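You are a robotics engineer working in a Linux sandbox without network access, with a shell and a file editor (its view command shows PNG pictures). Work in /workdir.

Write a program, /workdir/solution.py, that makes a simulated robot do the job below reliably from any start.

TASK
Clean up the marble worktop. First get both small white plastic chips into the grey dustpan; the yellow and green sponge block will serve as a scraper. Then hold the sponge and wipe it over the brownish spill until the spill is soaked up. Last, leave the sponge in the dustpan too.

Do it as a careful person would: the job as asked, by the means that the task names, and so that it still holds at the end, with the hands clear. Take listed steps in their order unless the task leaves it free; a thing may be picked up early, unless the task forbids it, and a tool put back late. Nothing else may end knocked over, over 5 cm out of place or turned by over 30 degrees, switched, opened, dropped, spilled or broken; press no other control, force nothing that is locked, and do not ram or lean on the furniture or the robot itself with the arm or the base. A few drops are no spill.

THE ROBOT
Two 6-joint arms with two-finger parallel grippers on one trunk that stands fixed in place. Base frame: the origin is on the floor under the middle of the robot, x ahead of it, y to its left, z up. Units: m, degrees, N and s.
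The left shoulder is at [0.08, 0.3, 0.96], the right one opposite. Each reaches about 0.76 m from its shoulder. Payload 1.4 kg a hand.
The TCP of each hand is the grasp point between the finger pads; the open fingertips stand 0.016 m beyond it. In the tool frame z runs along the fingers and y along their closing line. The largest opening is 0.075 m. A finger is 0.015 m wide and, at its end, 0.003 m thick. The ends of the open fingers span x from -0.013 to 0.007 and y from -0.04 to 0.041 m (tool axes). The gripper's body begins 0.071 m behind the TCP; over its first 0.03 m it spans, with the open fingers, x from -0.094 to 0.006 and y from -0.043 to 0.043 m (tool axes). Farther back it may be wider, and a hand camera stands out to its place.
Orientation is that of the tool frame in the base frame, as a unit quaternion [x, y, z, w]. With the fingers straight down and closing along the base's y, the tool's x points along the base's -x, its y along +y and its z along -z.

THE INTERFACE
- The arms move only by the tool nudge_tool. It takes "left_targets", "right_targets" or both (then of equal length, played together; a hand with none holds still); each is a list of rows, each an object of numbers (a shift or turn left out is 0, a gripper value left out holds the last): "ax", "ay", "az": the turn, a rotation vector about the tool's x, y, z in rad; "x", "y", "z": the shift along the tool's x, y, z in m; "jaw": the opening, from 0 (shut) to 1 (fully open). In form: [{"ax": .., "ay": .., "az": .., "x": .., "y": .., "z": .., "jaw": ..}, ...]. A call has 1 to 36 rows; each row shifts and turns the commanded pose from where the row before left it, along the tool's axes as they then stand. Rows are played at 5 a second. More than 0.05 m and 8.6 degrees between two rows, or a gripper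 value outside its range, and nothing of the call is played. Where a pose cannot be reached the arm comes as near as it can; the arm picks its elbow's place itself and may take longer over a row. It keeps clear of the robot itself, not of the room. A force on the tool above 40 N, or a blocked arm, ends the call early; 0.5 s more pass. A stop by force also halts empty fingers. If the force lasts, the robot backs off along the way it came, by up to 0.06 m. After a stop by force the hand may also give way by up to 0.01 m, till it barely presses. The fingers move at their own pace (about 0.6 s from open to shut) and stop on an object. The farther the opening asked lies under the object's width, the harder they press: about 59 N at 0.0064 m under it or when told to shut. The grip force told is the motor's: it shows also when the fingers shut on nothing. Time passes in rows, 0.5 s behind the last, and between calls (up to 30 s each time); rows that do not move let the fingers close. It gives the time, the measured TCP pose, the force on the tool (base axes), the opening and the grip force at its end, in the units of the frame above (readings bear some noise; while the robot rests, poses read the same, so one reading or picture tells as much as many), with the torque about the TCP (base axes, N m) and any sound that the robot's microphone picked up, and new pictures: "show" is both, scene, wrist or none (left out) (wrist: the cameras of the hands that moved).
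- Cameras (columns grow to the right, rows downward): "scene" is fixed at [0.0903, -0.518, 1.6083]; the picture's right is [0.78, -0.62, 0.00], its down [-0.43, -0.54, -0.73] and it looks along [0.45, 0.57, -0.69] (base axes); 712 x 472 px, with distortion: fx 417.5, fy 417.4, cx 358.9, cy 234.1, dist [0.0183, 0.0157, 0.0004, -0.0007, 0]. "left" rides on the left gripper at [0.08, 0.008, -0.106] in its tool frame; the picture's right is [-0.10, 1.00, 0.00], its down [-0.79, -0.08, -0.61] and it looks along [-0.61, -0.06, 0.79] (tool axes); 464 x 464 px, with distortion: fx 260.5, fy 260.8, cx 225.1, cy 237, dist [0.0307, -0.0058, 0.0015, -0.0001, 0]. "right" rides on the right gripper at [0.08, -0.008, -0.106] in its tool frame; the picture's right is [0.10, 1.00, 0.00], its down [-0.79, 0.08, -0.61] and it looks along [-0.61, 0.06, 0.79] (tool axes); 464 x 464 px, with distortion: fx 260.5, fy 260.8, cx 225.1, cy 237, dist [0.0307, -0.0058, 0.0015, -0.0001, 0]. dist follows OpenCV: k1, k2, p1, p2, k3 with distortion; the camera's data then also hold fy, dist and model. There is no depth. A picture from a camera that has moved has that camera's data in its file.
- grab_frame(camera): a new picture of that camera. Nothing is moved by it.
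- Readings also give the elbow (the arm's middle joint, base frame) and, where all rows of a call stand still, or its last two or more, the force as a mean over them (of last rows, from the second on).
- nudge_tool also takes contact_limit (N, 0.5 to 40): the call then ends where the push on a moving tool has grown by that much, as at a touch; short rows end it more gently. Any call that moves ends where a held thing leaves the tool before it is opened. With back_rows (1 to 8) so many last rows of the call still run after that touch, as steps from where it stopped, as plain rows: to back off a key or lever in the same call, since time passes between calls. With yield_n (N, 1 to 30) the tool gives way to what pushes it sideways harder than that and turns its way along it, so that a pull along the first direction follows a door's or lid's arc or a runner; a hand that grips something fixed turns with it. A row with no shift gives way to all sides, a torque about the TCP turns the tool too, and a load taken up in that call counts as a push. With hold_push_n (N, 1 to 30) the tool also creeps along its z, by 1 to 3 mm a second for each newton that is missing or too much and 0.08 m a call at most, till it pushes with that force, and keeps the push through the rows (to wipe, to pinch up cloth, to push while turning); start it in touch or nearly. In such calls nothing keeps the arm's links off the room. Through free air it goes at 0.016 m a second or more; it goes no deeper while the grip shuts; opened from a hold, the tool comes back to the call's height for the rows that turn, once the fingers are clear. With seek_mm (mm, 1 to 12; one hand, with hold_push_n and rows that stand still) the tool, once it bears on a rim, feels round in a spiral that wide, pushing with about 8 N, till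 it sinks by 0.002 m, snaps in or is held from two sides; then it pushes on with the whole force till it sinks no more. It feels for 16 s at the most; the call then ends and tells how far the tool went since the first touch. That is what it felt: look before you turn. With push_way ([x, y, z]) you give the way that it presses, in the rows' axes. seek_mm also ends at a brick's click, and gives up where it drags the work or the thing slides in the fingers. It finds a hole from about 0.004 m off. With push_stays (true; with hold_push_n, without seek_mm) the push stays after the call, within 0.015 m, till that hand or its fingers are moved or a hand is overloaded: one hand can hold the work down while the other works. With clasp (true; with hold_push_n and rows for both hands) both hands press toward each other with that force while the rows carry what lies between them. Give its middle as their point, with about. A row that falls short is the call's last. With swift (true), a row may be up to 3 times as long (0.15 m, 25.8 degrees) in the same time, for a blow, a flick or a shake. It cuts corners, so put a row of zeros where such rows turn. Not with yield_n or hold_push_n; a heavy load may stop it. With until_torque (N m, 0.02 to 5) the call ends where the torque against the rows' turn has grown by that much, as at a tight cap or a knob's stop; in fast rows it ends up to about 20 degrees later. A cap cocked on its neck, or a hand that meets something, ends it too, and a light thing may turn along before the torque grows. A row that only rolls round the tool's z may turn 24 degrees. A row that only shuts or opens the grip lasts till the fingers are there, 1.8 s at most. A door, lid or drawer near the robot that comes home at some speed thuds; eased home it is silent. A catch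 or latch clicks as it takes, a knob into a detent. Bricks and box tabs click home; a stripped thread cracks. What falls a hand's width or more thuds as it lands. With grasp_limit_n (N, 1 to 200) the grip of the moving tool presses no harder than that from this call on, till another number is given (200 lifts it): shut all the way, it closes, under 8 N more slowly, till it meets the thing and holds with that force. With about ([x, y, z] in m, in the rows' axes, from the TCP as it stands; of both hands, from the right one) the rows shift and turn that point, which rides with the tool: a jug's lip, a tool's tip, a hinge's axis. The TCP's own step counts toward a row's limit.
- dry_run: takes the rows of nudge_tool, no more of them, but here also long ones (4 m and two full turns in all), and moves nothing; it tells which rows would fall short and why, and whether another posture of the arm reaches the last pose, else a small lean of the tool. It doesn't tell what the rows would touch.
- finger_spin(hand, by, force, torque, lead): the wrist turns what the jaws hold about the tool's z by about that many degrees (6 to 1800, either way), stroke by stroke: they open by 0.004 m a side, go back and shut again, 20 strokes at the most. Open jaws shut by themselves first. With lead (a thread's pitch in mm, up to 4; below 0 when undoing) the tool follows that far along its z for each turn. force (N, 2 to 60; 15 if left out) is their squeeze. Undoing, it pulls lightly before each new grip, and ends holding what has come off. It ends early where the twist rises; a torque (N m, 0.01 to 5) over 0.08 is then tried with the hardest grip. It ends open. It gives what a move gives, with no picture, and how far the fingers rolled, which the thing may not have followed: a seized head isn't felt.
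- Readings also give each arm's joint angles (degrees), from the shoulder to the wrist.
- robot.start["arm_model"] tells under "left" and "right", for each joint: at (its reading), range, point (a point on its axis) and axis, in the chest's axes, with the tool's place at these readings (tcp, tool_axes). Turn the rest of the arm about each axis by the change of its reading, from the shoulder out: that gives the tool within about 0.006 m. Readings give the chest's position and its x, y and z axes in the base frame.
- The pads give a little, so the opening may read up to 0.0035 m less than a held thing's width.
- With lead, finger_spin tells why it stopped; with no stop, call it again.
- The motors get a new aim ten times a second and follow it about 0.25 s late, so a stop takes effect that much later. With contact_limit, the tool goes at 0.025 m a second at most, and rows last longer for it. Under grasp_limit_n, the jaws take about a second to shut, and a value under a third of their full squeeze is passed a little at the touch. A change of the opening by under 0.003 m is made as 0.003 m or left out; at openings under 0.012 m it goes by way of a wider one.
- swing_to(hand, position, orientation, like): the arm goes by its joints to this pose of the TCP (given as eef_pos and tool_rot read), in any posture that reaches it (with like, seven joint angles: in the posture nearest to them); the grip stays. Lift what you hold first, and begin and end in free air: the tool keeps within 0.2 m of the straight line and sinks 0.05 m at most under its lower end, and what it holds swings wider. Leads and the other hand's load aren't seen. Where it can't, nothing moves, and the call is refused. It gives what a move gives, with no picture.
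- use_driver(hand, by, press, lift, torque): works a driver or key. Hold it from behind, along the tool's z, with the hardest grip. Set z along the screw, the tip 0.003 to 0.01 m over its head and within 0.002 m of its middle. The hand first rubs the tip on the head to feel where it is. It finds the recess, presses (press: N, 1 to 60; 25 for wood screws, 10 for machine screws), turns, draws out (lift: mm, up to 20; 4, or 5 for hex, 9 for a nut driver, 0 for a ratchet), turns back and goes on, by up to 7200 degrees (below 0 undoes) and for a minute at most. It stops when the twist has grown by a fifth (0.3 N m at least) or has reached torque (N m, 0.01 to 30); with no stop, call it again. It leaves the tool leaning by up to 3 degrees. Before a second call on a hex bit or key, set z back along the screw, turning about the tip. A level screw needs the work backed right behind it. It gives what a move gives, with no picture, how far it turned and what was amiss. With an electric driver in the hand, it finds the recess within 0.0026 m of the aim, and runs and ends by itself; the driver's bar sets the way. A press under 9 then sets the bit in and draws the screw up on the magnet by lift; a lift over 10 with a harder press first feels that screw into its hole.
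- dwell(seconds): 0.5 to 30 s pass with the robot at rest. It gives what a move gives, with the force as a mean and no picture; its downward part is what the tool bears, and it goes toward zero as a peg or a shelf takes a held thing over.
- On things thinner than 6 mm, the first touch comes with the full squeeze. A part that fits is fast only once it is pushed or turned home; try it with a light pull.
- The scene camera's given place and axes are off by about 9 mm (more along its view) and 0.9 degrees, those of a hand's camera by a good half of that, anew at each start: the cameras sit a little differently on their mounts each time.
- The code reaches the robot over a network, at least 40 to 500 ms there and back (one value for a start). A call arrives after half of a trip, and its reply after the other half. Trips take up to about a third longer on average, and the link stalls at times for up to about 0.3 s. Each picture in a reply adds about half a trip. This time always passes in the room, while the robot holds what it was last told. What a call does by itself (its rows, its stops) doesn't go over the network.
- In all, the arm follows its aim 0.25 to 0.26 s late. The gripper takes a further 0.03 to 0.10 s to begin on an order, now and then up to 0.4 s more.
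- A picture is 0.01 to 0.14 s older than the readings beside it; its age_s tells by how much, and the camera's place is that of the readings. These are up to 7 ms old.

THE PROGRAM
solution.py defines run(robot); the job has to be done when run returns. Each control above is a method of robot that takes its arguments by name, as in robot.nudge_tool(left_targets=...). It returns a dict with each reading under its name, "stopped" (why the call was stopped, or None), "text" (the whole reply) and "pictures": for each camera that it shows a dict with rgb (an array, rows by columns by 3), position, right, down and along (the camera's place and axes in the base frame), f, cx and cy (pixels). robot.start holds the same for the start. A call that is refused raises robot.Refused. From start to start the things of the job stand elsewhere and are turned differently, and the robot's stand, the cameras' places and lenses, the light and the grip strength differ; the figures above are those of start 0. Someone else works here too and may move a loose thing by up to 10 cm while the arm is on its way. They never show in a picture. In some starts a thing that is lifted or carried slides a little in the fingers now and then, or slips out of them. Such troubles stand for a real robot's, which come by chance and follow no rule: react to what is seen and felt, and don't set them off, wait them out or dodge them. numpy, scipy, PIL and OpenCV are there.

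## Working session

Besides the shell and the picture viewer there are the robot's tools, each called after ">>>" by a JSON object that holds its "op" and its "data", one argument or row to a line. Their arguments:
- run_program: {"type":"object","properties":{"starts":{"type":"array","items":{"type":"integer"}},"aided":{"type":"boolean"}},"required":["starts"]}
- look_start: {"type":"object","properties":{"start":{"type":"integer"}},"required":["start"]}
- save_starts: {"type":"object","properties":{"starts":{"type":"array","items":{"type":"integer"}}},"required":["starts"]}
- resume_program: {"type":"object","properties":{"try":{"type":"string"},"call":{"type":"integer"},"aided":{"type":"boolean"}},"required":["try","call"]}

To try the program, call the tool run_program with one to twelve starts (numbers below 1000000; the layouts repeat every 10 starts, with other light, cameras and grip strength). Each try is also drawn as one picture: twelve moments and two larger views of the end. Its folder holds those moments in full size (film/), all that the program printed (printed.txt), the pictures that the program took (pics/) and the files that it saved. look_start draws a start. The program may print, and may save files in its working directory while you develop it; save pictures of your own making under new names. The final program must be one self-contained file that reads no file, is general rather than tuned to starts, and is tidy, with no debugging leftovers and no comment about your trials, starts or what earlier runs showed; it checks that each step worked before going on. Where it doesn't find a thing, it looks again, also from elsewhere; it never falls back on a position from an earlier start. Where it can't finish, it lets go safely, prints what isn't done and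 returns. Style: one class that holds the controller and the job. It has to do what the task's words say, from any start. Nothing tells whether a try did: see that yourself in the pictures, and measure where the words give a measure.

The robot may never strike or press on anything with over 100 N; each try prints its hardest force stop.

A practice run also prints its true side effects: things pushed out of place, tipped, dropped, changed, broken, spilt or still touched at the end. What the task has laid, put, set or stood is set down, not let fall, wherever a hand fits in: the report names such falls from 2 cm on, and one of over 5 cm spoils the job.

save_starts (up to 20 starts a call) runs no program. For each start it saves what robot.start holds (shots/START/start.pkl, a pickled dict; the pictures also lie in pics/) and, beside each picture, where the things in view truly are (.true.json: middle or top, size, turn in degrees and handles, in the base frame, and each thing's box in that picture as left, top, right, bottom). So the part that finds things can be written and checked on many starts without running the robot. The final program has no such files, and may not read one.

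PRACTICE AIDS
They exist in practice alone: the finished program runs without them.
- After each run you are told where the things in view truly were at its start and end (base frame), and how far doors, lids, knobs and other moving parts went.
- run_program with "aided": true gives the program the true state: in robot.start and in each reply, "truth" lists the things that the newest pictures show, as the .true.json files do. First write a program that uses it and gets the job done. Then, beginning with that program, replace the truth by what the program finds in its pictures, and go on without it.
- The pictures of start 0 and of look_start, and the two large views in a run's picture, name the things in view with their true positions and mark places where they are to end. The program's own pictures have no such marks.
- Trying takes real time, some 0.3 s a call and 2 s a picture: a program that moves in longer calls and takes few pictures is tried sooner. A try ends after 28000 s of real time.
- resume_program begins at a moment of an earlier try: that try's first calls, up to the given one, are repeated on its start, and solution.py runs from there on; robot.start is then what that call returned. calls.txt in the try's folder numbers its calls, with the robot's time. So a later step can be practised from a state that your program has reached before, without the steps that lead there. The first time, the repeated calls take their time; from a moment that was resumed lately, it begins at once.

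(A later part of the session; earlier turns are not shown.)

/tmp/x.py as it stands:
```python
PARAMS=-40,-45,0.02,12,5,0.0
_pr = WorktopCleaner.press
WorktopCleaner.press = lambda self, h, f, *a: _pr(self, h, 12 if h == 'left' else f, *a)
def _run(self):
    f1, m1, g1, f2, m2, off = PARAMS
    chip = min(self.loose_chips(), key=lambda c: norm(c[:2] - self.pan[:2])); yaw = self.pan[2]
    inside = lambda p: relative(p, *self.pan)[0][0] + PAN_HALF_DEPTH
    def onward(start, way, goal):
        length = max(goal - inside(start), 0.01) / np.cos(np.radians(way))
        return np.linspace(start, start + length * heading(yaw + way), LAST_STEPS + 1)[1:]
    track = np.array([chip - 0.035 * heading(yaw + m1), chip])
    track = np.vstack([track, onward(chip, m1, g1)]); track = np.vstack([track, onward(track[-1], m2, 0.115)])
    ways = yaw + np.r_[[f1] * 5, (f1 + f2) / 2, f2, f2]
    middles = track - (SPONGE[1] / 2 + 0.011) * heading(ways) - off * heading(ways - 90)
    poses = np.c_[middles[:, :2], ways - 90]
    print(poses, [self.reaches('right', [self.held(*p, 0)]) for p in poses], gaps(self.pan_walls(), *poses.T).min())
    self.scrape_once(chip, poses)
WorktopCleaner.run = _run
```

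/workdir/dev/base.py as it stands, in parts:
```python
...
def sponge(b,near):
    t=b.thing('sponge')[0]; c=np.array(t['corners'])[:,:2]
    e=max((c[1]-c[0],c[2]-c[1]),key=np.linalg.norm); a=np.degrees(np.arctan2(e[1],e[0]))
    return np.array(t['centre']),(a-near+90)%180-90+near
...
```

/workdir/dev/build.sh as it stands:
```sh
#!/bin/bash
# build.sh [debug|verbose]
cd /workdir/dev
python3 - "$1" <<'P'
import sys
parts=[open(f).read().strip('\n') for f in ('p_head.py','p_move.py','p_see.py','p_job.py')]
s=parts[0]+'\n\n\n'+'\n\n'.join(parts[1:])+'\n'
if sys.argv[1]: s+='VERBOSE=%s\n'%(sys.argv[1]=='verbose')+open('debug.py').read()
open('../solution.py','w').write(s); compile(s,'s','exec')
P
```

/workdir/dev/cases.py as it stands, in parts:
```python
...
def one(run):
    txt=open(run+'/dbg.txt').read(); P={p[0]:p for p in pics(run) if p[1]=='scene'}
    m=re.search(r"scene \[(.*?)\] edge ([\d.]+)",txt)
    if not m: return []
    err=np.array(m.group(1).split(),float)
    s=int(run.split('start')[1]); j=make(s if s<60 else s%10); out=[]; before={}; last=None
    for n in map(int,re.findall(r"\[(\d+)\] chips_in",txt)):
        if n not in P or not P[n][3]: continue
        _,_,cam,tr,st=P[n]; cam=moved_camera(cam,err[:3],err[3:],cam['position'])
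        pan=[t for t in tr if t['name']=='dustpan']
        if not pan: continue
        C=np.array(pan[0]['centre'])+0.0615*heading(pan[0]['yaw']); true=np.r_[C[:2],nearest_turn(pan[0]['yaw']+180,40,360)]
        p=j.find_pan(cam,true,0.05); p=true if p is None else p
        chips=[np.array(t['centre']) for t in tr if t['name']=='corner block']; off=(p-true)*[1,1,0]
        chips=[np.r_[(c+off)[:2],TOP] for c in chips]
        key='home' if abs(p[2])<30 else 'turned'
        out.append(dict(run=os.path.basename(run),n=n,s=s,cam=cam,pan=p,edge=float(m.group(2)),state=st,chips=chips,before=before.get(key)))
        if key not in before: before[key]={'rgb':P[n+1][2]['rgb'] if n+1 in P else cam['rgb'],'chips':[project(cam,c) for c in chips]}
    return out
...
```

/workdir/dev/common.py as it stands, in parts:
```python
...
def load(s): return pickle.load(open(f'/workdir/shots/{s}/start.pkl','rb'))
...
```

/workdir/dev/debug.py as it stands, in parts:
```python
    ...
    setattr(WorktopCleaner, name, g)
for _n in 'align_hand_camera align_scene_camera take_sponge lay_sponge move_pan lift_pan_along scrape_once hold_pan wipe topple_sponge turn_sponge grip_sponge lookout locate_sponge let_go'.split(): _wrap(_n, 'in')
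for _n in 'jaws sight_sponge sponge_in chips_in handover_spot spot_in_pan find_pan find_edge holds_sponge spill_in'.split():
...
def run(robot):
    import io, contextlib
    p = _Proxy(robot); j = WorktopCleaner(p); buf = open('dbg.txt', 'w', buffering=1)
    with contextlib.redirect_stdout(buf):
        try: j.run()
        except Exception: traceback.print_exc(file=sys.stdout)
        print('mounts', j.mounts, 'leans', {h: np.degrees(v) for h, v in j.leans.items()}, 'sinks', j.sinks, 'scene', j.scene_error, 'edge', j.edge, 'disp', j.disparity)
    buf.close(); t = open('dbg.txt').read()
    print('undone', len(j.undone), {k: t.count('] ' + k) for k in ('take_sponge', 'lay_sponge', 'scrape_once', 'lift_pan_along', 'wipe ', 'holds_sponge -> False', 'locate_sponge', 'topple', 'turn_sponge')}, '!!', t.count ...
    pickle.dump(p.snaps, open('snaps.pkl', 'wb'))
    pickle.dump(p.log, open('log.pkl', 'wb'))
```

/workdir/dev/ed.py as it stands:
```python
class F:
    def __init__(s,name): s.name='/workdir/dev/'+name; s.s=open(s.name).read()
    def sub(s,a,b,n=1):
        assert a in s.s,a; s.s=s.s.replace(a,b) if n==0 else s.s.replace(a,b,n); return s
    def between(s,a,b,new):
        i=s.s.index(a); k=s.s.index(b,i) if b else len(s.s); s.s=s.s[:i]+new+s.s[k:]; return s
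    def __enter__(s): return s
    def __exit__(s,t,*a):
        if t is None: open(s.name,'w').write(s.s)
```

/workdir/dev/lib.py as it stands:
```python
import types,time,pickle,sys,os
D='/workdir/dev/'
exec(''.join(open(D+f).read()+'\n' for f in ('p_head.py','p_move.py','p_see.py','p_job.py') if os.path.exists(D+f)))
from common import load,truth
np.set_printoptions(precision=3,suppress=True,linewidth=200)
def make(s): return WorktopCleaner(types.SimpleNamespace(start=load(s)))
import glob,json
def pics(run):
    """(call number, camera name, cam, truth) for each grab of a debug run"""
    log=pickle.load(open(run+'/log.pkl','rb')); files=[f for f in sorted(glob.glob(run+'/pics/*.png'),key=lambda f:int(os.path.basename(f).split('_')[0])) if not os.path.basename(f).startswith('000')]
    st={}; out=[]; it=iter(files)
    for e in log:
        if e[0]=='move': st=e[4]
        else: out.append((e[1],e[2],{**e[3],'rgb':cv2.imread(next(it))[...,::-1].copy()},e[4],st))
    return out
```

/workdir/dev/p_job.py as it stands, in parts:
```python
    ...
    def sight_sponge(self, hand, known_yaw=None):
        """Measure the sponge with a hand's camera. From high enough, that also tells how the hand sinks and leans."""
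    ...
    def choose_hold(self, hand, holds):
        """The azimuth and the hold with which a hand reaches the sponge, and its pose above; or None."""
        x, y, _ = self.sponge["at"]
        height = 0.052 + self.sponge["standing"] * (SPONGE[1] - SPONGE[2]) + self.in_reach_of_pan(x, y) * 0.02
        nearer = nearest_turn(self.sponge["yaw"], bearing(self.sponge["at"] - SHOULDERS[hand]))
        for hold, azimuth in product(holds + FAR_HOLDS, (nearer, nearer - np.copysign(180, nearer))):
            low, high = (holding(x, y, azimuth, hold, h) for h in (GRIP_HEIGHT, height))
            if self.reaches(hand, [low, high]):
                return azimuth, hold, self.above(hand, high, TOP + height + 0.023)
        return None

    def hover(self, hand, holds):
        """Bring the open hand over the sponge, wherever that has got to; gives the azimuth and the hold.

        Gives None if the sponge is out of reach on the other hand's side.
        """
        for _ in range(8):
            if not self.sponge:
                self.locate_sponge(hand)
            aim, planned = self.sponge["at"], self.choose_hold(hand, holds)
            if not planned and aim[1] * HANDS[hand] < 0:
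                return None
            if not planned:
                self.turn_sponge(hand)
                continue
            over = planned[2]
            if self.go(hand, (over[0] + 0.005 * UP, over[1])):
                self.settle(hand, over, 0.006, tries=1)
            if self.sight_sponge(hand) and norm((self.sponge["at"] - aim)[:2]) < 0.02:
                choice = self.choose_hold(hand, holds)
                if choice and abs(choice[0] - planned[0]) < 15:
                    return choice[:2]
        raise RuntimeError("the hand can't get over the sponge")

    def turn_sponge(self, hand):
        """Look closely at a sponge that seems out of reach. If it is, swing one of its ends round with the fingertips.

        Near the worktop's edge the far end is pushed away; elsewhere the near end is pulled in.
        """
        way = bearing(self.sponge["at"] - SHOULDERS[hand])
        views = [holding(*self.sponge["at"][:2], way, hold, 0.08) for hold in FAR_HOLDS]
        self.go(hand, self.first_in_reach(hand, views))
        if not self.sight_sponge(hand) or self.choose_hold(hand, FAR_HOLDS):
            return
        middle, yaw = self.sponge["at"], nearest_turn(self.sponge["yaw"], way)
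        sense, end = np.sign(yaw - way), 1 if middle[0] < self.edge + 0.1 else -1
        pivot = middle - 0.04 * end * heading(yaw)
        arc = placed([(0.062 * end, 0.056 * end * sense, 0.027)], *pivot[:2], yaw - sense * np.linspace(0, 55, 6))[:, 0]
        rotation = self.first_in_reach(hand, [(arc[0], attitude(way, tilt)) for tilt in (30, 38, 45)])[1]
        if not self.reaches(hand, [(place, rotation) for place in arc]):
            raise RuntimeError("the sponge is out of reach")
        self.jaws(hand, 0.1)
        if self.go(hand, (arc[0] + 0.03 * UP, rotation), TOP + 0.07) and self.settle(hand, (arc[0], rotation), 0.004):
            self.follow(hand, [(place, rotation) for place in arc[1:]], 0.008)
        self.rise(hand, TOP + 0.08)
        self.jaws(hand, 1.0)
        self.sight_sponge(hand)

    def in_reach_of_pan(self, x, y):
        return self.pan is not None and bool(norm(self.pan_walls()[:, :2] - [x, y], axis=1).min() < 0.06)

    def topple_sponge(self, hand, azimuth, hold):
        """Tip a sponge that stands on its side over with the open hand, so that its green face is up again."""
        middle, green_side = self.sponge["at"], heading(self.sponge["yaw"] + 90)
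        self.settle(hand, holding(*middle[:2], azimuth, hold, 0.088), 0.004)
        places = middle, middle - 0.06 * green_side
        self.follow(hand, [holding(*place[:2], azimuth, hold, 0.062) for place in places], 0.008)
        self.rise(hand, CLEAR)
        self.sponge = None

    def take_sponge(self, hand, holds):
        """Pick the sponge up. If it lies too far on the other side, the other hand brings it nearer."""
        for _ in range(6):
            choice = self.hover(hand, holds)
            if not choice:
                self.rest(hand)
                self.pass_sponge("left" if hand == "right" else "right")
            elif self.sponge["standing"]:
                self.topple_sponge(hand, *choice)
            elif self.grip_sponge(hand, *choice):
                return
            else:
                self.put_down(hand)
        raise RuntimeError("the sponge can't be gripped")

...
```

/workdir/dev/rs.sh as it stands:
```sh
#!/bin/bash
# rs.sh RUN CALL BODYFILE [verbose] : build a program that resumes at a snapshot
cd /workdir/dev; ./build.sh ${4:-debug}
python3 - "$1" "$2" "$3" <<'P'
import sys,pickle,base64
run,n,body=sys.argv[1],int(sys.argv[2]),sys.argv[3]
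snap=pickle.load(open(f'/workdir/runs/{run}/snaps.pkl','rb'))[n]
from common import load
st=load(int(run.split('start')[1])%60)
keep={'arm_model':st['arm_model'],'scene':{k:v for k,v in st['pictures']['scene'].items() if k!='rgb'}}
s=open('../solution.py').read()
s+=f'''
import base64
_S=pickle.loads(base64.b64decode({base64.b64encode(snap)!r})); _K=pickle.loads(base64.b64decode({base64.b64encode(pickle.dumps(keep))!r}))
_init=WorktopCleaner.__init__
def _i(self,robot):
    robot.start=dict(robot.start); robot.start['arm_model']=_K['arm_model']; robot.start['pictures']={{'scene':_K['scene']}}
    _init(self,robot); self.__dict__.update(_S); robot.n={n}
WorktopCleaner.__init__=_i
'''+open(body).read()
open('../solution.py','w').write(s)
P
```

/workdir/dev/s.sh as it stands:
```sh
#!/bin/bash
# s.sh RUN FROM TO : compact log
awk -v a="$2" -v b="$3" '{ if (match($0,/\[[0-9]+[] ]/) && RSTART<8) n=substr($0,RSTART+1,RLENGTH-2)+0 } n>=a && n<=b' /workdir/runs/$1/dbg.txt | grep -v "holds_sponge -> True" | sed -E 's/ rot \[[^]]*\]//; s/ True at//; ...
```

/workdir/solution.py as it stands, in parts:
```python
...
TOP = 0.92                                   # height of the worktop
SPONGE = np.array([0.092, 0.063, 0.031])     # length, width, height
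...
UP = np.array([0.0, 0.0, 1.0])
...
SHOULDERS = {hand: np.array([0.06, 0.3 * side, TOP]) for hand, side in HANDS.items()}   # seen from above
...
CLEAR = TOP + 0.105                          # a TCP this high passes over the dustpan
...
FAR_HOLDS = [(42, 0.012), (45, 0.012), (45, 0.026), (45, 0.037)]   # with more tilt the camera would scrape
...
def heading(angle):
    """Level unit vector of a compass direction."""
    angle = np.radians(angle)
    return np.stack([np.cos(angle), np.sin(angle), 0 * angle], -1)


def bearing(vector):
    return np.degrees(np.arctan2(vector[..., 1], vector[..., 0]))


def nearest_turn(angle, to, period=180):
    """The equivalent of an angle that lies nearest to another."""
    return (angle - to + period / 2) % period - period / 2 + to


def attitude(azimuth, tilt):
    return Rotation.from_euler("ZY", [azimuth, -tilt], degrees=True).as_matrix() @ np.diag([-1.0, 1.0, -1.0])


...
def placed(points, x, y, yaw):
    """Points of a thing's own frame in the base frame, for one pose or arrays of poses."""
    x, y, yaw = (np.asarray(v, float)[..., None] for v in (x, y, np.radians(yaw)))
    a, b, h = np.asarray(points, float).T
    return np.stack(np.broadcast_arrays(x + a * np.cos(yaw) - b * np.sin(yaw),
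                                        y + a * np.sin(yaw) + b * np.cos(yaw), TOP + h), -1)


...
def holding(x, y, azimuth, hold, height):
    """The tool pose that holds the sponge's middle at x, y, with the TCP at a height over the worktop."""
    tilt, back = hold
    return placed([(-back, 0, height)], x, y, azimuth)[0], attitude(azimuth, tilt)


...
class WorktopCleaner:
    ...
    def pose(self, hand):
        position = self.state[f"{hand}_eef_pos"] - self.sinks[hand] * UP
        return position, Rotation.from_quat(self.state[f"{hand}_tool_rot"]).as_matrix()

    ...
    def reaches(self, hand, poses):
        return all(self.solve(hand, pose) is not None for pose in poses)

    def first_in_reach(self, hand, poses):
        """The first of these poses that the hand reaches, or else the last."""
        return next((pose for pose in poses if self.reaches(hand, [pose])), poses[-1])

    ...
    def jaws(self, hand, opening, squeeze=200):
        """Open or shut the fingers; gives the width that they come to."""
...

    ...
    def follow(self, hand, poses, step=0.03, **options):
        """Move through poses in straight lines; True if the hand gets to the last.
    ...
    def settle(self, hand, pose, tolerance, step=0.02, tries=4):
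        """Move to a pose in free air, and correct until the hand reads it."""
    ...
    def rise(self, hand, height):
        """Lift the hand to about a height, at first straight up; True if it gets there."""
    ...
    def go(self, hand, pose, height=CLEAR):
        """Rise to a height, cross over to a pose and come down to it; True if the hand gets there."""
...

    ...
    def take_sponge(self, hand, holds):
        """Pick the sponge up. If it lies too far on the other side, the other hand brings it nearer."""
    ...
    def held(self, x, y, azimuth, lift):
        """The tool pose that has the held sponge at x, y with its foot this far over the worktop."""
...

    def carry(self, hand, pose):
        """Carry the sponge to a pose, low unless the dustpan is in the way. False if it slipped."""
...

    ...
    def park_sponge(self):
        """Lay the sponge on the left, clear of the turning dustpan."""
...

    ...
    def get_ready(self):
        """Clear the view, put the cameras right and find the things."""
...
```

```bash
cd /workdir/dev; for r in 031_start0 031_start5 031_start7; do grep -E "LEG|TRUE dust|jaws -> 0.00" ../runs/$r/dbg.txt | sed -E 's/  +/ /g' | cut -c1-120; grep "TRUE sponge" ../runs/$r/dbg.txt | sed -E 's/  +/ /g' | cut -c13-60 | tr '\n' ';'; echo; done
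```

```text
 TRUE dustpa [0.628, 0.04, 0.952] -180.0 0 [0.92, 0.984] C=[0.567 0.04 0.952]
[79] jaws -> 0.0027 
LEG (0.05, 45) left [0.576 0.079 0. ]
 [115] jaws -> 0.0023 
 TRUE dustpa [0.63, 0.081, 0.952] -178.0 0 [0.92, 0.984] C=[0.569 0.079 0.952]
LEG (0.065, 45) left [0.576 0.038 1.5 ]
 [131] jaws -> 0.0023 
 TRUE dustpa [0.635, 0.037, 0.952] -177.0 0 [0.92, 0.984] C=[0.574 0.034 0.952]
LEG (0.09, 25) left [ 0.561 0.073 12.25 ]
 [147] jaws -> 0.0027 
 TRUE dustpa [0.618, 0.063, 0.952] -172.0 0 [0.92, 0.984] C=[0.557 0.054 0.952]
LEG (0.13, 8) None [0.565 0.012 7.75 ]
 [0.528, 0.438, 0.936] 0.952; [0.525, 0.44, 0.964] 0.982; [0.515, 0.45, 0.962] 0.981; [0.516, 0.452, 0.936] 0.952; [0.517, 0.453, 0.96] 0.979; [0.528, 0.404, 0.971] 0.991; [0.526, 0.405, 0.936] 0.952; [0.525, 0.405, 0.959] 0.978; [0.518, 0.453, 0.969] 0.988; [0.517, 0.453, 0.936] 0.952;
 TRUE dustpa [0.628, -0.01, 0.952] -180.0 0 [0.92, 0.984] C=[ 0.567 -0.01 0.952]
[78] jaws -> 0.0026 
LEG (0.05, 45) left [ 0.571 0.033 -0.5 ]
 [119] jaws -> 0.0026 
 TRUE dustpa [0.621, -0.007, 0.952] -179.0 0 [0.92, 0.984] C=[ 0.56 -0.008 0.952]
LEG (0.065, 45) left [ 0.564 -0.045 0.25 ]
 [132] jaws -> 0.0023 
 TRUE dustpa [0.627, -0.05, 0.952] -178.0 0 [0.92, 0.984] C=[ 0.566 -0.052 0.952]
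LEG (0.09, 25) None [ 0.55 -0.008 11.25 ]
LEG (0.13, 8) None [ 0.57 -0.088 1.25 ]
 [0.496, 0.407, 0.936] 0.952; [0.495, 0.409, 0.964] 0.983; [0.515, 0.453, 0.966] 0.985; [0.515, 0.454, 0.936] 0.952; [0.515, 0.454, 0.958] 0.977; [0.525, 0.404, 0.972] 0.992; [0.519, 0.424, 0.936] 0.952; [0.518, 0.422, 0.954] 0.973; [0.519, 0.455, 0.974] 0.993; [0.517, 0.455, 0.936] 0.952;
 TRUE dustpa [0.628, -0.01, 0.952] -180.0 0 [0.92, 0.984] C=[ 0.567 -0.01 0.952]
[73] jaws -> 0.0083 
LEG (0.05, 45) left [ 0.567 0.029 -1.25 ]
 [109] jaws -> 0.0022 
 TRUE dustpa [0.622, 0.023, 0.952] 179.0 0 [0.92, 0.984] C=[0.561 0.024 0.952]
LEG (0.065, 45) left [ 0.562 -0.016 -3. ]
 [125] jaws -> 0.0022 
 TRUE dustpa [0.624, -0.028, 0.952] 177.0 0 [0.92, 0.984] C=[ 0.563 -0.025 0.952]
LEG (0.09, 25) None [0.543 0.014 5.75 ]
LEG (0.13, 8) None [ 0.563 -0.066 -4.25 ]
 [0.561, 0.324, 0.936] 0.952; [0.559, 0.327, 0.956] 0.976; [0.508, 0.45, 0.962] 0.981; [0.507, 0.451, 0.936] 0.952; [0.506, 0.45, 0.957] 0.976; [0.517, 0.401, 0.969] 0.988; [0.523, 0.401, 0.936] 0.952; [0.521, 0.399, 0.955] 0.975; [0.507, 0.449, 0.963] 0.982;
```

```bash
cd /workdir/dev; ./build.sh debug; cat >> ../solution.py <<'E'
def _work(self):
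    self.get_ready()
    for sign in (1,-1):
        self.take_sponge('left',[(45,0.012)])
        self.carry('left',self.held(self.edge+0.07,0.40,0,0.055))
        p,R=self.pose('left'); R2=cv2.Rodrigues(sign*np.radians(72)*heading(0))[0]@R
        self.follow('left',[(p+0.01*UP,R2)],0.02); self.follow('left',[(np.r_[p[:2],TOP+0.052],R2)],0.008)
        self.jaws('left',1.0); self.grip=None
        p,R=self.pose('left'); self.follow('left',[(p-0.07*R[:,2]+0.01*UP,R)],0.01); self.rise('left',CLEAR); self.sponge=None
        self.park_sponge()
WorktopCleaner.work=_work
E
```

```text
(no output)
```

>>> {"op": "run_program", "data": {
  "starts": [0,5,7],
  "aided": true
}}

```text
start 0: the program ran to its end; ended at 179 s after 143 calls; force stops 0; side effects: none; picture: runs/032_start0/film.png
truly, at the start (base frame, m): corner block middle [0.648, -0.13, 0.928], turned 149.0 degrees; dustpan middle [0.628, 0.04, 0.952], turned -180.0 degrees; corner block middle [0.648, -0.298, 0.928], turned 171.0 degrees; sponge middle [0.528, 0.438, 0.936]; top near drawer runner middle [0.705, -0.356, 0.818], slid to 0.0 (shut 0.0, open 0.4)
truly, at the end (base frame, m): corner block middle [0.648, -0.13, 0.928], turned 149.0 degrees; dustpan middle [0.628, 0.04, 0.952], turned -180.0 degrees; corner block middle [0.648, -0.298, 0.928], turned 171.0 degrees; sponge middle [0.516, 0.453, 0.936]
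truly, parts that move: top near drawer runner slides from 0 (shut) to 400 (open) mm: 0 at the start, 0 to 0 on the way, 0 at the end; worktop drill trigger slides from 0 (shut) to 7 (open) mm: -0 at the start, -0 to -0 on the way, -0 at the end; worktop drill direction switch slides from -4 (shut) to 4 (open) mm: 4 at the start, 4 to 4 on the way, 4 at the end
undone 3 {'take_sponge': 5, 'lay_sponge': 3, 'scrape_once': 0, 'lift_pan_along': 0, 'wipe ': 0, 'holds_sponge -> False': 0, 'locate_sponge': 2, 'topple': 0, 'turn_sponge': 0} !! 3 ['Not done: scrape the chips into the dustpan and put it back; wipe up the spill; leave the sponge in the dustpan.']

start 5: the program ran to its end; ended at 174 s after 148 calls; force stops 0; side effects: none; picture: runs/032_start5/film.png
truly, at the start (base frame, m): corner block middle [0.661, -0.21, 0.928], turned -22.0 degrees; dustpan middle [0.628, -0.01, 0.952], turned -180.0 degrees; corner block middle [0.644, -0.325, 0.928], turned -76.0 degrees; sponge middle [0.496, 0.407, 0.936]
truly, at the end (base frame, m): corner block middle [0.661, -0.21, 0.928], turned -22.0 degrees; dustpan middle [0.628, -0.01, 0.952], turned -180.0 degrees; corner block middle [0.644, -0.325, 0.928], turned -76.0 degrees; sponge middle [0.517, 0.456, 0.936]
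undone 3 {'take_sponge': 5, 'lay_sponge': 3, 'scrape_once': 0, 'lift_pan_along': 0, 'wipe ': 0, 'holds_sponge -> False': 0, 'locate_sponge': 2, 'topple': 0, 'turn_sponge': 0} !! 0 ['Not done: scrape the chips into the dustpan and put it back; wipe up the spill; leave the sponge in the dustpan.']

start 7: the program ran to its end; ended at 246 s after 145 calls; force stops 0; side effects: none; picture: runs/032_start7/film.png
truly, at the start (base frame, m): corner block middle [0.47, -0.252, 0.928], turned -84.0 degrees; dustpan middle [0.628, -0.01, 0.952], turned -180.0 degrees; corner block middle [0.532, -0.324, 0.928], turned -94.0 degrees; sponge middle [0.561, 0.324, 0.936]; work glove middle [0.746, 0.373, 0.929]
truly, at the end (base frame, m): corner block middle [0.47, -0.252, 0.928], turned -84.0 degrees; dustpan middle [0.628, -0.01, 0.952], turned -180.0 degrees; corner block middle [0.532, -0.324, 0.928], turned -94.0 degrees; sponge middle [0.509, 0.454, 0.936]
truly, parts that move: worktop drill direction switch slides from -4 (shut) to 4 (open) mm: 4 at the start, 4 to 4 on the way, 4 at the end; worktop drill trigger slides from 0 (shut) to 7 (open) mm: -0 at the start, -0 to -0 on the way, -0 at the end
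undone 3 {'take_sponge': 5, 'lay_sponge': 3, 'scrape_once': 0, 'lift_pan_along': 0, 'wipe ': 0, 'holds_sponge -> False': 0, 'locate_sponge': 2, 'topple': 0, 'turn_sponge': 0} !! 3 ['Not done: scrape the chips into the dustpan and put it back; wipe up the spill; leave the sponge in the dustpan.']
```

```bash
cd /workdir/dev; ./s.sh 032_start5 66 100 | sed -E 's/lean=\[[^]]*\]//' | head -50; grep -E " rot " ../runs/032_start5/dbg.txt | grep -E "\[(7[5-9]|8[0-2])\]" | cut -c1-130; grep "TRUE sponge" ../runs/032_start0/dbg.txt | sed -E 's/  +/ /g' | cut -c13-60 | tr '\n' ';'
```

```text
[66] l [0.504 0.448 0.986] err [0. -0. 2.] F [-1.4, -1.6, -2.8] w 0.0373
[67] l [0.507 0.401 1.009] err [2. 1. 2.] F [-1.6, 0.6, -2.7] w 0.0373
 T sponge [0.517, 0.406, 0.997] 1.016
[69] l [0.506 0.402 1.028] err [-1. 1. 9.] F [-0.9, 0.5, 2.5] w 0.037
[70] l [0.507 0.401 0.971] err [0. -0. -1.] F [-0.5, 1.8, 2.0] w 0.037
[71] jaws -> 0.0749 
[72] l [0.461 0.352 0.993] err [3. -2. -3.] F [4.0, 0.3, -1.5] w 0.0749
[73] l [0.458 0.353 1.018] err [-3. 1. -7.] F [0.3, 0.7, -2.7] w 0.0749
[73 84s] lay_sponge left 0.5168 0.45 10
 [73 84s] take_sponge left ((36, 0.012), (42, 0.012), (30, 0.012), (22, 0.012))
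 [73 84s] locate_sponge left
 [74] l [0.165 0.526 1.024] err [-1. -1. -1.] F [0.0, -2.2, -4.4] w 0.0749
 T sponge [0.509, 0.445, 0.936] 0.952
 [75] sponge_in -> {at=[0.508 0.443 0.92], yaw=4.451, , standing=False, whole=True, misfit=0.003934, doubt=0.003703} 
 [76] l [0.493 0.445 1.031] err [-4. 3. 6.] F [-1.4, -0.6, -0.7] w 0.0749
 [77] l [0.5 0.445 1.006] err [3. 3. 6.] F [0.5, 1.3, 3.3] w 0.0749
 [78] l [0.496 0.441 0.993] err [0. -1. -2.] F [2.9, 1.4, 1.1] w 0.0749
 [79] sight_sponge -> {at=[0.511 0.439 0.92], yaw=2.362, , standing=False, whole=True, misfit=0.001779, doubt=0.001807} 
 [79 94s] grip_sponge left 2.362 (36, 0.012)
 [80] l [0.5 0.439 0.974] err [1. 0. 3.] F [-0.4, 0.9, 2.2] w 0.0749
 [81] l [0.499 0.439 0.969] err [-0. -0. -2.] F [-3.0, 0.0, -1.0] w 0.0749
 [82] sight_sponge -> {at=[0.511 0.439 0.92], yaw=1.469, , standing=False, whole=True, misfit=0.00327, doubt=0.003229} 
 [83] l [0.499 0.438 0.946] err [-0. -0. 2.] F [0.9, 0.9, 3.3] w 0.0749
 [84] jaws -> 0.0363 
 [85] l [0.498 0.437 0.969] err [-3. -1. -13.] F [-1.2, -0.4, -2.3] w 0.0363
 T sponge [0.509, 0.443, 0.955] 0.974
 [87] l [0.499 0.437 0.983] err [1. 0. -1.] F [-0.7, 0.1, -1.4] w 0.0363
 [88] l [0.503 0.446 0.986] err [-2. -2. 2.] F [-3.3, -1.6, -2.8] w 0.0363
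 [89] l [0.508 0.449 0.986] err [3. 1. 9.] F [3.1, 1.0, 2.7] w 0.0363
 T sponge [0.519, 0.455, 0.973] 0.993
 [91] l [0.504 0.448 0.96] err [-1. -0. 0.] F [0.2, 0.1, 2.9] w 0.0363
 [92] l [0.507 0.449 0.951] err [2. 1. 4.] F [2.2, 1.0, 3.0] w 0.0363
 [92 108s] let_go left
 [93] jaws -> 0.0749 
 [94] l [0.505 0.447 0.982] err [-1. -1. -13.] F [-1.6, -0.9, -2.5] w 0.0749
 [95] l [0.507 0.448 0.992] err [1. 1. -3.] F [-1.4, 0.4, -2.8] w 0.0749
 T sponge [0.517, 0.455, 0.936] 0.952
 [96] sight_sponge -> {at=[0.518 0.45 0.92], yaw=10.08, , standing=False, whole=True, misfit=0.001722, doubt=0.001675} 
[96 112s] take_sponge left ((45, 0.012))
 [97] l [0.506 0.448 1.03] err [-0. -1. 5.] F [-3.1, -1.8, -3.4] w 0.0749
 [98] l [0.507 0.449 1.028] err [1. 1. 3.] F [7.6, 3.4, 3.2] w 0.0749
 [99] l [0.506 0.448 0.999] err [-1. -0. -1.] F [5.7, 1.9, 2.5] w 0.0749
 [100] l [0.507 0.448 0.997] err [0. 0. 2.] F [2.0, 0.1, 0.6] w 0.0749
  [76] l True at [0.493 0.445 1.031] err [-4.  3.  6.] rot [-0.6 -0.2 -0.5] F [-1.4, -0.6, -0.7] w 0.0749
  [77] l True at [0.5   0.445 1.006] err [3. 3. 6.] rot [-0.3 -0.9 -0. ] F [0.5, 1.3, 3.3] w 0.0749
  [78] l True at [0.496 0.441 0.993] err [ 0. -1. -2.] rot [0.2 0.1 0. ] F [2.9, 1.4, 1.1] w 0.0749
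   [80] l True at [0.5   0.439 0.974] err [1. 0. 3.] rot [-0.2 -0.3 -0.2] F [-0.4, 0.9, 2.2] w 0.0749
   [81] l True at [0.499 0.439 0.969] err [-0. -0. -2.] rot [ 0.2  0.2 -0. ] F [-3.0, 0.0, -1.0] w 0.0749
 [0.528, 0.438, 0.936] 0.952; [0.523, 0.44, 0.959] 0.978; [0.514, 0.45, 0.963] 0.982; [0.514, 0.451, 0.936] 0.952; [0.515, 0.451, 0.961] 0.98; [0.518, 0.405, 0.998] 1.018; [0.513, 0.445, 0.936] 0.952; [0.511, 0.445, 0.957] 0.976; [0.515, 0.454, 0.966] 0.985; [0.515, 0.452, 0.936] 0.952; [0.515, 0.452, 0.959] 0.978; [0.52, 0.407, 0.995] 1.015; [0.52, 0.357, 0.936] 0.952; [0.52, 0.359, 0.96] 0.98; [0.517, 0.453, 0.967] 0.987; [0.516, 0.453, 0.936] 0.952;
```

```bash
cd /workdir/runs; grep -E "TRUE sponge \[[0-9.]+, -?[0-9.]+, 0.95[12]\].* 0.98[2-4]" */dbg.txt | head; grep -l "standing=True" */dbg.txt | head -20
```

```text
016_start11/dbg.txt
```

```bash
cd /workdir/dev; sed -i 's/np.radians(72)/np.radians(100)/; s/TOP+0.052\],R2/TOP+0.050],R2/; s/(p-0.07\*R\[:,2\]+0.01\*UP,R)/(p-0.08*R[:,2]*[1,1,0],R)/' ../solution.py; tail -12 ../solution.py
```

```text
    pickle.dump(p.log, open('log.pkl', 'wb'))
def _work(self):
    self.get_ready()
    for sign in (1,-1):
        self.take_sponge('left',[(45,0.012)])
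        self.carry('left',self.held(self.edge+0.07,0.40,0,0.055))
        p,R=self.pose('left'); R2=cv2.Rodrigues(sign*np.radians(100)*heading(0))[0]@R
        self.follow('left',[(p+0.01*UP,R2)],0.02); self.follow('left',[(np.r_[p[:2],TOP+0.050],R2)],0.008)
        self.jaws('left',1.0); self.grip=None
        p,R=self.pose('left'); self.follow('left',[(p-0.08*R[:,2]*[1,1,0],R)],0.01); self.rise('left',CLEAR); self.sponge=None
        self.park_sponge()
WorktopCleaner.work=_work
```

>>> {"op": "run_program", "data": {
  "starts": [0,5,7],
  "aided": true
}}

```text
start 0: the program ran to its end; ended at 171 s after 129 calls; force stops 0; side effects: grout sponge tipped; picture: runs/033_start0/film.png
truly, at the start (base frame, m): corner block middle [0.648, -0.13, 0.928], turned 149.0 degrees; dustpan middle [0.628, 0.04, 0.952], turned -180.0 degrees; corner block middle [0.648, -0.298, 0.928], turned 171.0 degrees; sponge middle [0.528, 0.438, 0.936]; top near drawer runner middle [0.705, -0.356, 0.818], slid to 0.0 (shut 0.0, open 0.4)
truly, at the end (base frame, m): corner block middle [0.648, -0.13, 0.928], turned 149.0 degrees; dustpan middle [0.628, 0.04, 0.952], turned -180.0 degrees; corner block middle [0.648, -0.298, 0.928], turned 171.0 degrees; sponge middle [0.467, 0.651, 0.953]
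truly, parts that move: top near drawer runner slides from 0 (shut) to 400 (open) mm: 0 at the start, 0 to 0 on the way, 0 at the end; worktop drill trigger slides from 0 (shut) to 7 (open) mm: -0 at the start, -0 to -0 on the way, -0 at the end
undone 3 {'take_sponge': 3, 'lay_sponge': 2, 'scrape_once': 0, 'lift_pan_along': 0, 'wipe ': 0, 'holds_sponge -> False': 0, 'locate_sponge': 4, 'topple': 0, 'turn_sponge': 4} !! 3 ["Stopped: the hand can't get over the sponge.", 'Not done: scrape the chips into the dustpan and put it back; wipe up the spill; leave the sponge in the dustpan.']

start 5: the program ran to its end; ended at 108 s after 87 calls; force stops 0; side effects: grout sponge on the floor; grout sponge was dropped, not set down; picture: runs/033_start5/film.png
truly, at the start (base frame, m): corner block middle [0.661, -0.21, 0.928], turned -22.0 degrees; dustpan middle [0.628, -0.01, 0.952], turned -180.0 degrees; corner block middle [0.644, -0.325, 0.928], turned -76.0 degrees; sponge middle [0.496, 0.407, 0.936]
truly, at the end (base frame, m): corner block middle [0.661, -0.21, 0.928], turned -22.0 degrees; dustpan middle [0.628, -0.01, 0.952], turned -180.0 degrees; corner block middle [0.644, -0.325, 0.928], turned -76.0 degrees
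undone 3 {'take_sponge': 3, 'lay_sponge': 2, 'scrape_once': 0, 'lift_pan_along': 0, 'wipe ': 0, 'holds_sponge -> False': 0, 'locate_sponge': 1, 'topple': 0, 'turn_sponge': 0} !! 2 ["Stopped: the sponge can't be found.", 'Not done: scrape the chips into the dustpan and put it back; wipe up the spill; leave the sponge in the dustpan.']

start 7: the program ran to its end; ended at 273 s after 162 calls; force stops 0; side effects: none; picture: runs/033_start7/film.png
truly, at the start (base frame, m): corner block middle [0.47, -0.252, 0.928], turned -84.0 degrees; dustpan middle [0.628, -0.01, 0.952], turned -180.0 degrees; corner block middle [0.532, -0.324, 0.928], turned -94.0 degrees; sponge middle [0.561, 0.324, 0.936]; work glove middle [0.746, 0.373, 0.929]
truly, at the end (base frame, m): corner block middle [0.47, -0.252, 0.928], turned -84.0 degrees; dustpan middle [0.628, -0.01, 0.952], turned -180.0 degrees; corner block middle [0.532, -0.324, 0.928], turned -94.0 degrees; sponge middle [0.508, 0.451, 0.936]
truly, parts that move: worktop drill direction switch slides from -4 (shut) to 4 (open) mm: 4 at the start, 4 to 4 on the way, 4 at the end; worktop drill trigger slides from 0 (shut) to 7 (open) mm: -0 at the start, -0 to -0 on the way, -0 at the end
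undone 3 {'take_sponge': 5, 'lay_sponge': 3, 'scrape_once': 0, 'lift_pan_along': 0, 'wipe ': 0, 'holds_sponge -> False': 0, 'locate_sponge': 2, 'topple': 0, 'turn_sponge': 1} !! 8 ['Not done: scrape the chips into the dustpan and put it back; wipe up the spill; leave the sponge in the dustpan.']
```

```bash
cd /workdir/dev; ./s.sh 033_start0 66 130 | sed -E 's/lean=\[[^]]*\]//' | grep -vE "\] l \[" | head -40;  ./s.sh 033_start7 60 165 | sed -E 's/lean=\[[^]]*\]//' | grep -E "turn_|sponge_in|T sp" | head -30
```

```text
 [68] sight_sponge -> {at=[0.516 0.451 0.919], yaw=8.887, , standing=False, whole=True, misfit=0.003464, doubt=0.003618} 
 [70] jaws -> 0.0378 
 !! 71 stopped in row 3 (left hand): the held thing left the tool; the commanded pose is now the measured one ["left joints allow a turn about the too
 T sponge [0.513, 0.451, 0.961] 0.98
 T sponge [0.516, 0.406, 0.996] 1.015
 !! 77 None ['left hand out of reach, approached as far as the arm can: row 5 (row 5: joint 4 at its end (1 is at the shoulder); short by 0.01 m and 1
[77] l False at [0.507 0.402 0.997] err [2. -1. 27.] F [0.6, -0.1, 1.8] w 0.0371
[78] jaws -> 0.0749 
 !! 79 None ['left hand out of reach, approached as far as the arm can: row 3 (row 3: joint 4 at its end (1 is at the shoulder); short by 0.011 m and 
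[79] l False at [0.496 0.39 0.994] err [46. 43. -2.] F [2.3, -0.3, -1.5] w 0.0749
[80 99s] lay_sponge left 0.5163 0.45 10
 [80 99s] take_sponge left ((36, 0.012), (42, 0.012), (30, 0.012), (22, 0.012))
 [80 99s] locate_sponge left
 T sponge [0.467, 0.651, 0.953] 0.985
 [82] sponge_in -> None 
 [85] sponge_in -> {at=[0.497 0.651 0.92], yaw=256.7, , standing=True, whole=False, misfit=0.02737, doubt=0.02576} 
 [88] sight_sponge -> {at=[0.47 0.652 0.923], yaw=282.7, , standing=True, whole=True, misfit=0.0133, doubt=0.01294} 
 [88 114s] turn_sponge left
 T sponge [0.468, 0.652, 0.953] 0.985
 [91] sight_sponge -> None 
 [91 117s] locate_sponge left
 [94] sponge_in -> None 
 [97] sponge_in -> {at=[0.498 0.651 0.92], yaw=256.2, , standing=True, whole=False, misfit=0.02734, doubt=0.02573} 
 [100] sight_sponge -> {at=[0.47 0.652 0.923], yaw=-77.4, , standing=True, whole=True, misfit=0.01311, doubt=0.0128} 
 [100 130s] turn_sponge left
 [103] sight_sponge -> None 
 [103 134s] locate_sponge left
 [106] sponge_in -> None 
 [109] sponge_in -> {at=[0.497 0.651 0.92], yaw=256.2, , standing=True, whole=False, misfit=0.04113, doubt=0.03871} 
 [112] sight_sponge -> {at=[0.47 0.652 0.923], yaw=282.5, , standing=True, whole=True, misfit=0.01206, doubt=0.01176} 
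 [112 147s] turn_sponge left
 [115] sight_sponge -> None 
 [115 150s] locate_sponge left
 [118] sponge_in -> None 
 [121] sponge_in -> {at=[0.501 0.652 0.92], yaw=251.9, , standing=True, whole=False, misfit=0.04077, doubt=0.03838} 
 [124] sight_sponge -> {at=[0.47 0.652 0.923], yaw=282.7, , standing=True, whole=True, misfit=0.01259, doubt=0.0122} 
 [124 163s] turn_sponge left
 [127] sight_sponge -> None 
Stopped: the hand can't get over the sponge.
Not done: scrape the chips into the dustpan and put it back; wipe up the spill; leave the sponge in the dustpan.
 T sponge [0.507, 0.45, 0.958] 0.977
 T sponge [0.506, 0.406, 0.996] 1.016
 T sponge [0.491, 0.585, 0.936] 0.952
 [80] sponge_in -> {at=[0.495 0.59 0.92], yaw=127.4, , standing=False, whole=True, misfit=0.004401, doubt=0.004142} 
 [80 136s] turn_sponge left
 T sponge [0.509, 0.598, 0.936] 0.952
 T sponge [0.511, 0.595, 0.966] 0.985
 T sponge [0.506, 0.453, 0.968] 0.987
 T sponge [0.507, 0.452, 0.936] 0.952
 T sponge [0.507, 0.452, 0.957] 0.976
 T sponge [0.507, 0.407, 0.994] 1.013
 T sponge [0.526, 0.48, 0.936] 0.952
 [139] sponge_in -> {at=[0.53 0.482 0.92], yaw=69.74, , standing=False, whole=True, misfit=0.003327, doubt=0.003131} 
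 T sponge [0.527, 0.479, 0.97] 0.989
 T sponge [0.507, 0.451, 0.963] 0.982
```

View /workdir/runs/033_start0/film.png

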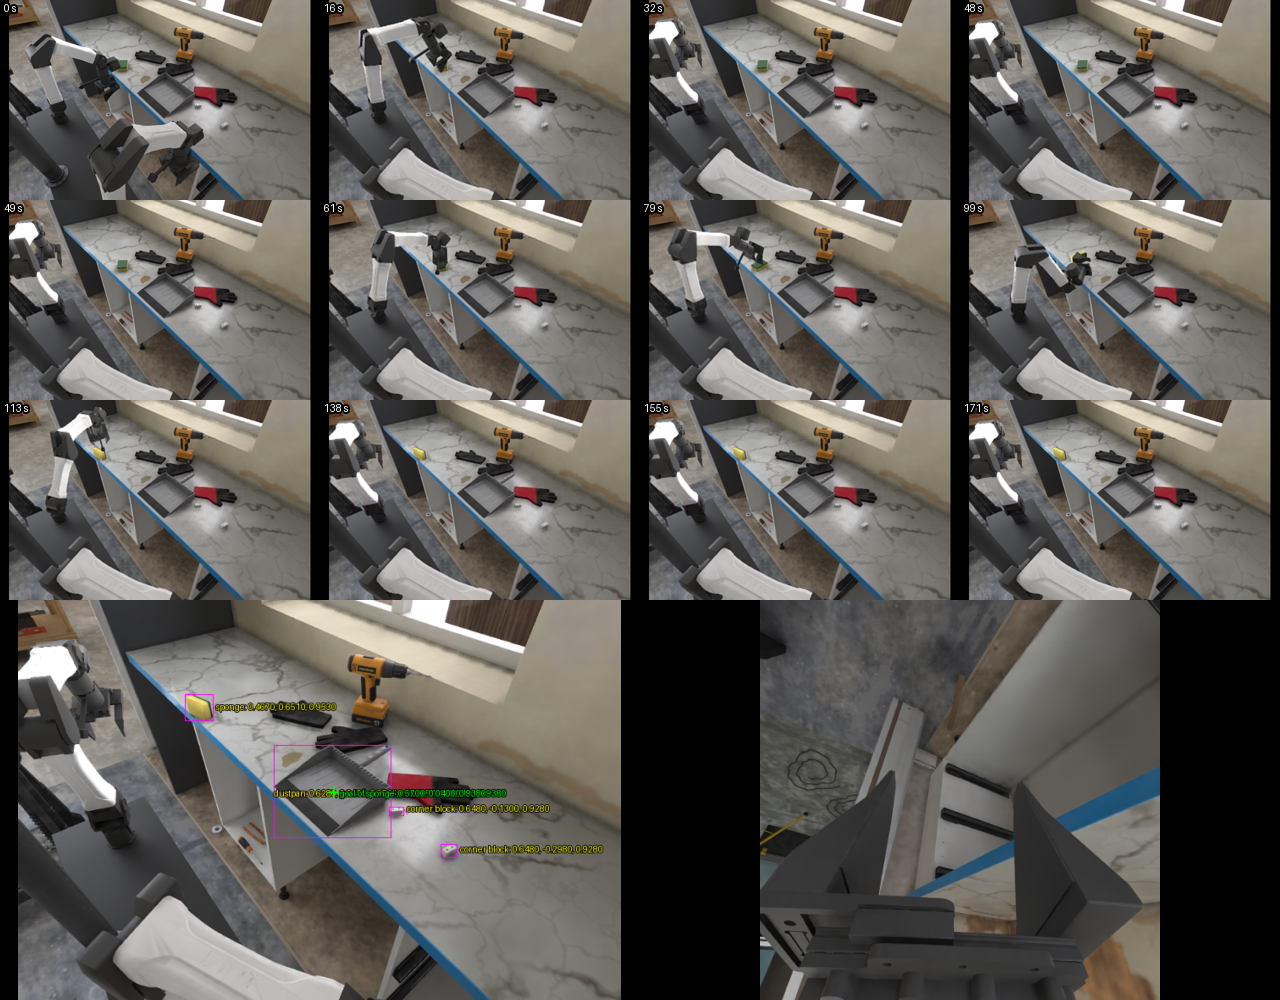

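```bash
cd /workdir/dev; python3 - <<'E'
from ed import F
with F('p_job.py') as f:
    f.sub('''        height = 0.052 + self.sponge["standing"] * (SPONGE[1] - SPONGE[2]) + self.in_reach_of_pan(x, y) * 0.02
''','''        if self.sponge["standing"]:
            return None
        height = 0.052 + self.in_reach_of_pan(x, y) * 0.02
''')
    f.sub('self.turn_sponge(hand)','self.nudge_sponge(hand)')
    f.sub('Gives None if the sponge is out of reach on the other hand\'s side.','Gives None if this hand has no hold on it and it lies on the other hand\'s side.')
    f.between('    def turn_sponge(','    def in_reach_of_pan','''    def nudge_sponge(self, hand):
        """Look closely at a sponge that offers no hold; if that is so, topple it or turn it with the fingertips."""
        way = bearing(self.sponge["at"] - SHOULDERS[hand])
        height = 0.125 if self.sponge["standing"] else 0.08
        views = [holding(*self.sponge["at"][:2], way, hold, height) for hold in FAR_HOLDS]
        self.go(hand, self.first_in_reach(hand, views), TOP + max(height, 0.105))
        if not self.sight_sponge(hand) or self.choose_hold(hand, FAR_HOLDS):
            return
        track = self.toppling_track() if self.sponge["standing"] else self.turning_track(way)
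        choices = [[(place, attitude(way, tilt)) for place in track] for tilt in (30, 38, 45)]
        poses = next((poses for poses in choices if self.reaches(hand, poses)), None)
        if poses is None:
            raise RuntimeError("the sponge is out of reach")
        self.jaws(hand, 0.1)
        if self.go(hand, (track[0] + 0.03 * UP, poses[0][1])) and self.settle(hand, poses[0], 0.004):
            self.follow(hand, poses[1:], 0.008)
        self.rise(hand, CLEAR)
        self.jaws(hand, 1.0)
        self.sponge = None

    def turning_track(self, way):
        """A push that swings the sponge toward a direction: at its near end, or close to the edge at its far end."""
        middle, yaw = self.sponge["at"], nearest_turn(self.sponge["yaw"], way)
        sense, end = np.sign(yaw - way), 1 if middle[0] < self.edge + 0.1 else -1
        pivot = middle - 0.04 * end * heading(yaw)
        return placed([(0.062 * end, 0.056 * end * sense, 0.027)], *pivot[:2], yaw - sense * np.arange(0, 56, 11))[:, 0]

    def toppling_track(self):
        """A push that lays a standing sponge green face up, or that slides it inland if it would fall off."""
        pose = *self.sponge["at"][:2], self.sponge["yaw"]
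        if placed([(0, -0.05, 0)], *pose)[0, 0] > self.edge + 0.025:
            return placed([(0, 0.045, 0.06), (0, -0.025, 0.06)], *pose)
        return placed([(0, -0.045, 0.02), (0, 0.035, 0.02)], *pose)

''')
    f.between('    def topple_sponge(','    def take_sponge','')
    f.sub('''            elif self.sponge["standing"]:
                self.topple_sponge(hand, *choice)
''','')
with F('debug.py') as f:
    f.sub('topple_sponge turn_sponge grip','nudge_sponge grip')
    f.sub("'topple', 'turn_sponge')","'nudge_sponge')")
E
./build.sh debug; cat >> ../solution.py <<'E'
def _work(self):
    self.get_ready()
    self.take_sponge('left',[(45,0.012)])
    self.carry('left',self.held(self.edge+0.07,0.40,0,0.055))
    p,R=self.pose('left'); R2=cv2.Rodrigues(np.radians(100)*heading(0))[0]@R
    self.follow('left',[(p+0.01*UP,R2)],0.02); self.follow('left',[(np.r_[p[:2],TOP+0.050],R2)],0.008)
    self.jaws('left',1.0); self.grip=None
    p,R=self.pose('left'); self.follow('left',[(p-0.08*R[:,2]*[1,1,0],R)],0.01); self.rise('left',CLEAR); self.sponge=None
    self.park_sponge()
WorktopCleaner.work=_work
E
tail -1 ../runs/033_start0/dbg.txt; tail -2 ../runs/033_start0/dbg.txt | head -1; python3 - <<'E'
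import pickle,sys,base64
sys.path.insert(0,'.')
from lib import *
import re
t=open('../runs/033_start0/dbg.txt').read(); t=t[t.index('mounts'):]
array=np.array
mounts=eval(re.search(r"mounts (\{.*?\})",t,re.S).group(1)); leans={h:np.radians(v) for h,v in eval(re.search(r"leans (\{.*?\})",t,re.S).group(1)).items()}
scene=np.array(re.search(r"scene \[(.*?)\]",t).group(1).split(),float); edge=float(re.search(r"edge ([\d.]+)",t).group(1))
snap=dict(mounts=mounts,leans=leans,scene_error=scene,edge=edge,pan=np.array([0.567,0.04,0]))
S=pickle.load(open('../runs/033_start0/snaps.pkl','rb')); S[82]=pickle.dumps(snap); pickle.dump(S,open('../runs/033_start0/snaps.pkl','wb'))
E
echo 'WorktopCleaner.work=lambda self: self.park_sponge()' > /tmp/x.py; ./rs.sh 033_start0 82 /tmp/x.py; sed -n 80,84p ../runs/033_start0/calls.txt | cut -c1-100
```

```text
mounts {'left': array([-0.004, -0.005,  0.001]), 'right': array([-0.006, -0.001,  0.002])} leans {'left': array([-0.384, -2.373,  0.295]), 'right': array([0., 0., 0.])} sinks {'left': np.float64(-0.0008784419668484977), 'right': 0.007} scene [ 0.002 -0.003 -0.004 -0.011  0.001 -0.006] edge 0.4462500000000001 disp [0. 0. 0.]
Not done: scrape the chips into the dustpan and put it back; wipe up the spill; leave the sponge in the dustpan.
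80 99.2 s nudge_tool
81 105.2 s nudge_tool
82 105.3 s grab_frame
83 106.8 s nudge_tool
84 109.0 s nudge_tool
```

>>> {"op": "resume_program", "data": {
  "try": "033_start0",
  "call": 81,
  "aided": true
}}

```text
start 0: the program ran to its end; ended at 150 s after 42 calls; force stops 0; side effects: grout sponge tipped; picture: runs/034_start0/film.png
truly, at the start (base frame, m): corner block middle [0.648, -0.13, 0.928], turned 149.0 degrees; dustpan middle [0.628, 0.04, 0.952], turned -180.0 degrees; corner block middle [0.648, -0.298, 0.928], turned 171.0 degrees; sponge middle [0.528, 0.438, 0.936]; top near drawer runner middle [0.705, -0.356, 0.818], slid to 0.0 (shut 0.0, open 0.4)
truly, at the end (base frame, m): corner block middle [0.648, -0.13, 0.928], turned 149.0 degrees; dustpan middle [0.628, 0.04, 0.952], turned -180.0 degrees; corner block middle [0.648, -0.298, 0.928], turned 171.0 degrees; sponge middle [0.467, 0.648, 0.953]
truly, parts that move: top near drawer runner slides from 0 (shut) to 400 (open) mm: 0 at the start, 0 to 0 on the way, 0 at the end; worktop drill trigger slides from 0 (shut) to 7 (open) mm: -0 at the start, -0 to -0 on the way, -0 at the end
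undone 3 {'take_sponge': 1, 'lay_sponge': 1, 'scrape_once': 0, 'lift_pan_along': 0, 'wipe ': 0, 'holds_sponge -> False': 0, 'locate_sponge': 1, 'nudge_sponge': 2} !! 0 ["Stopped: the hand can't get over the sponge.", 'Not done: scrape the chips into the dustpan and put it back; wipe up the spill; leave the sponge in the dustpan.']
```

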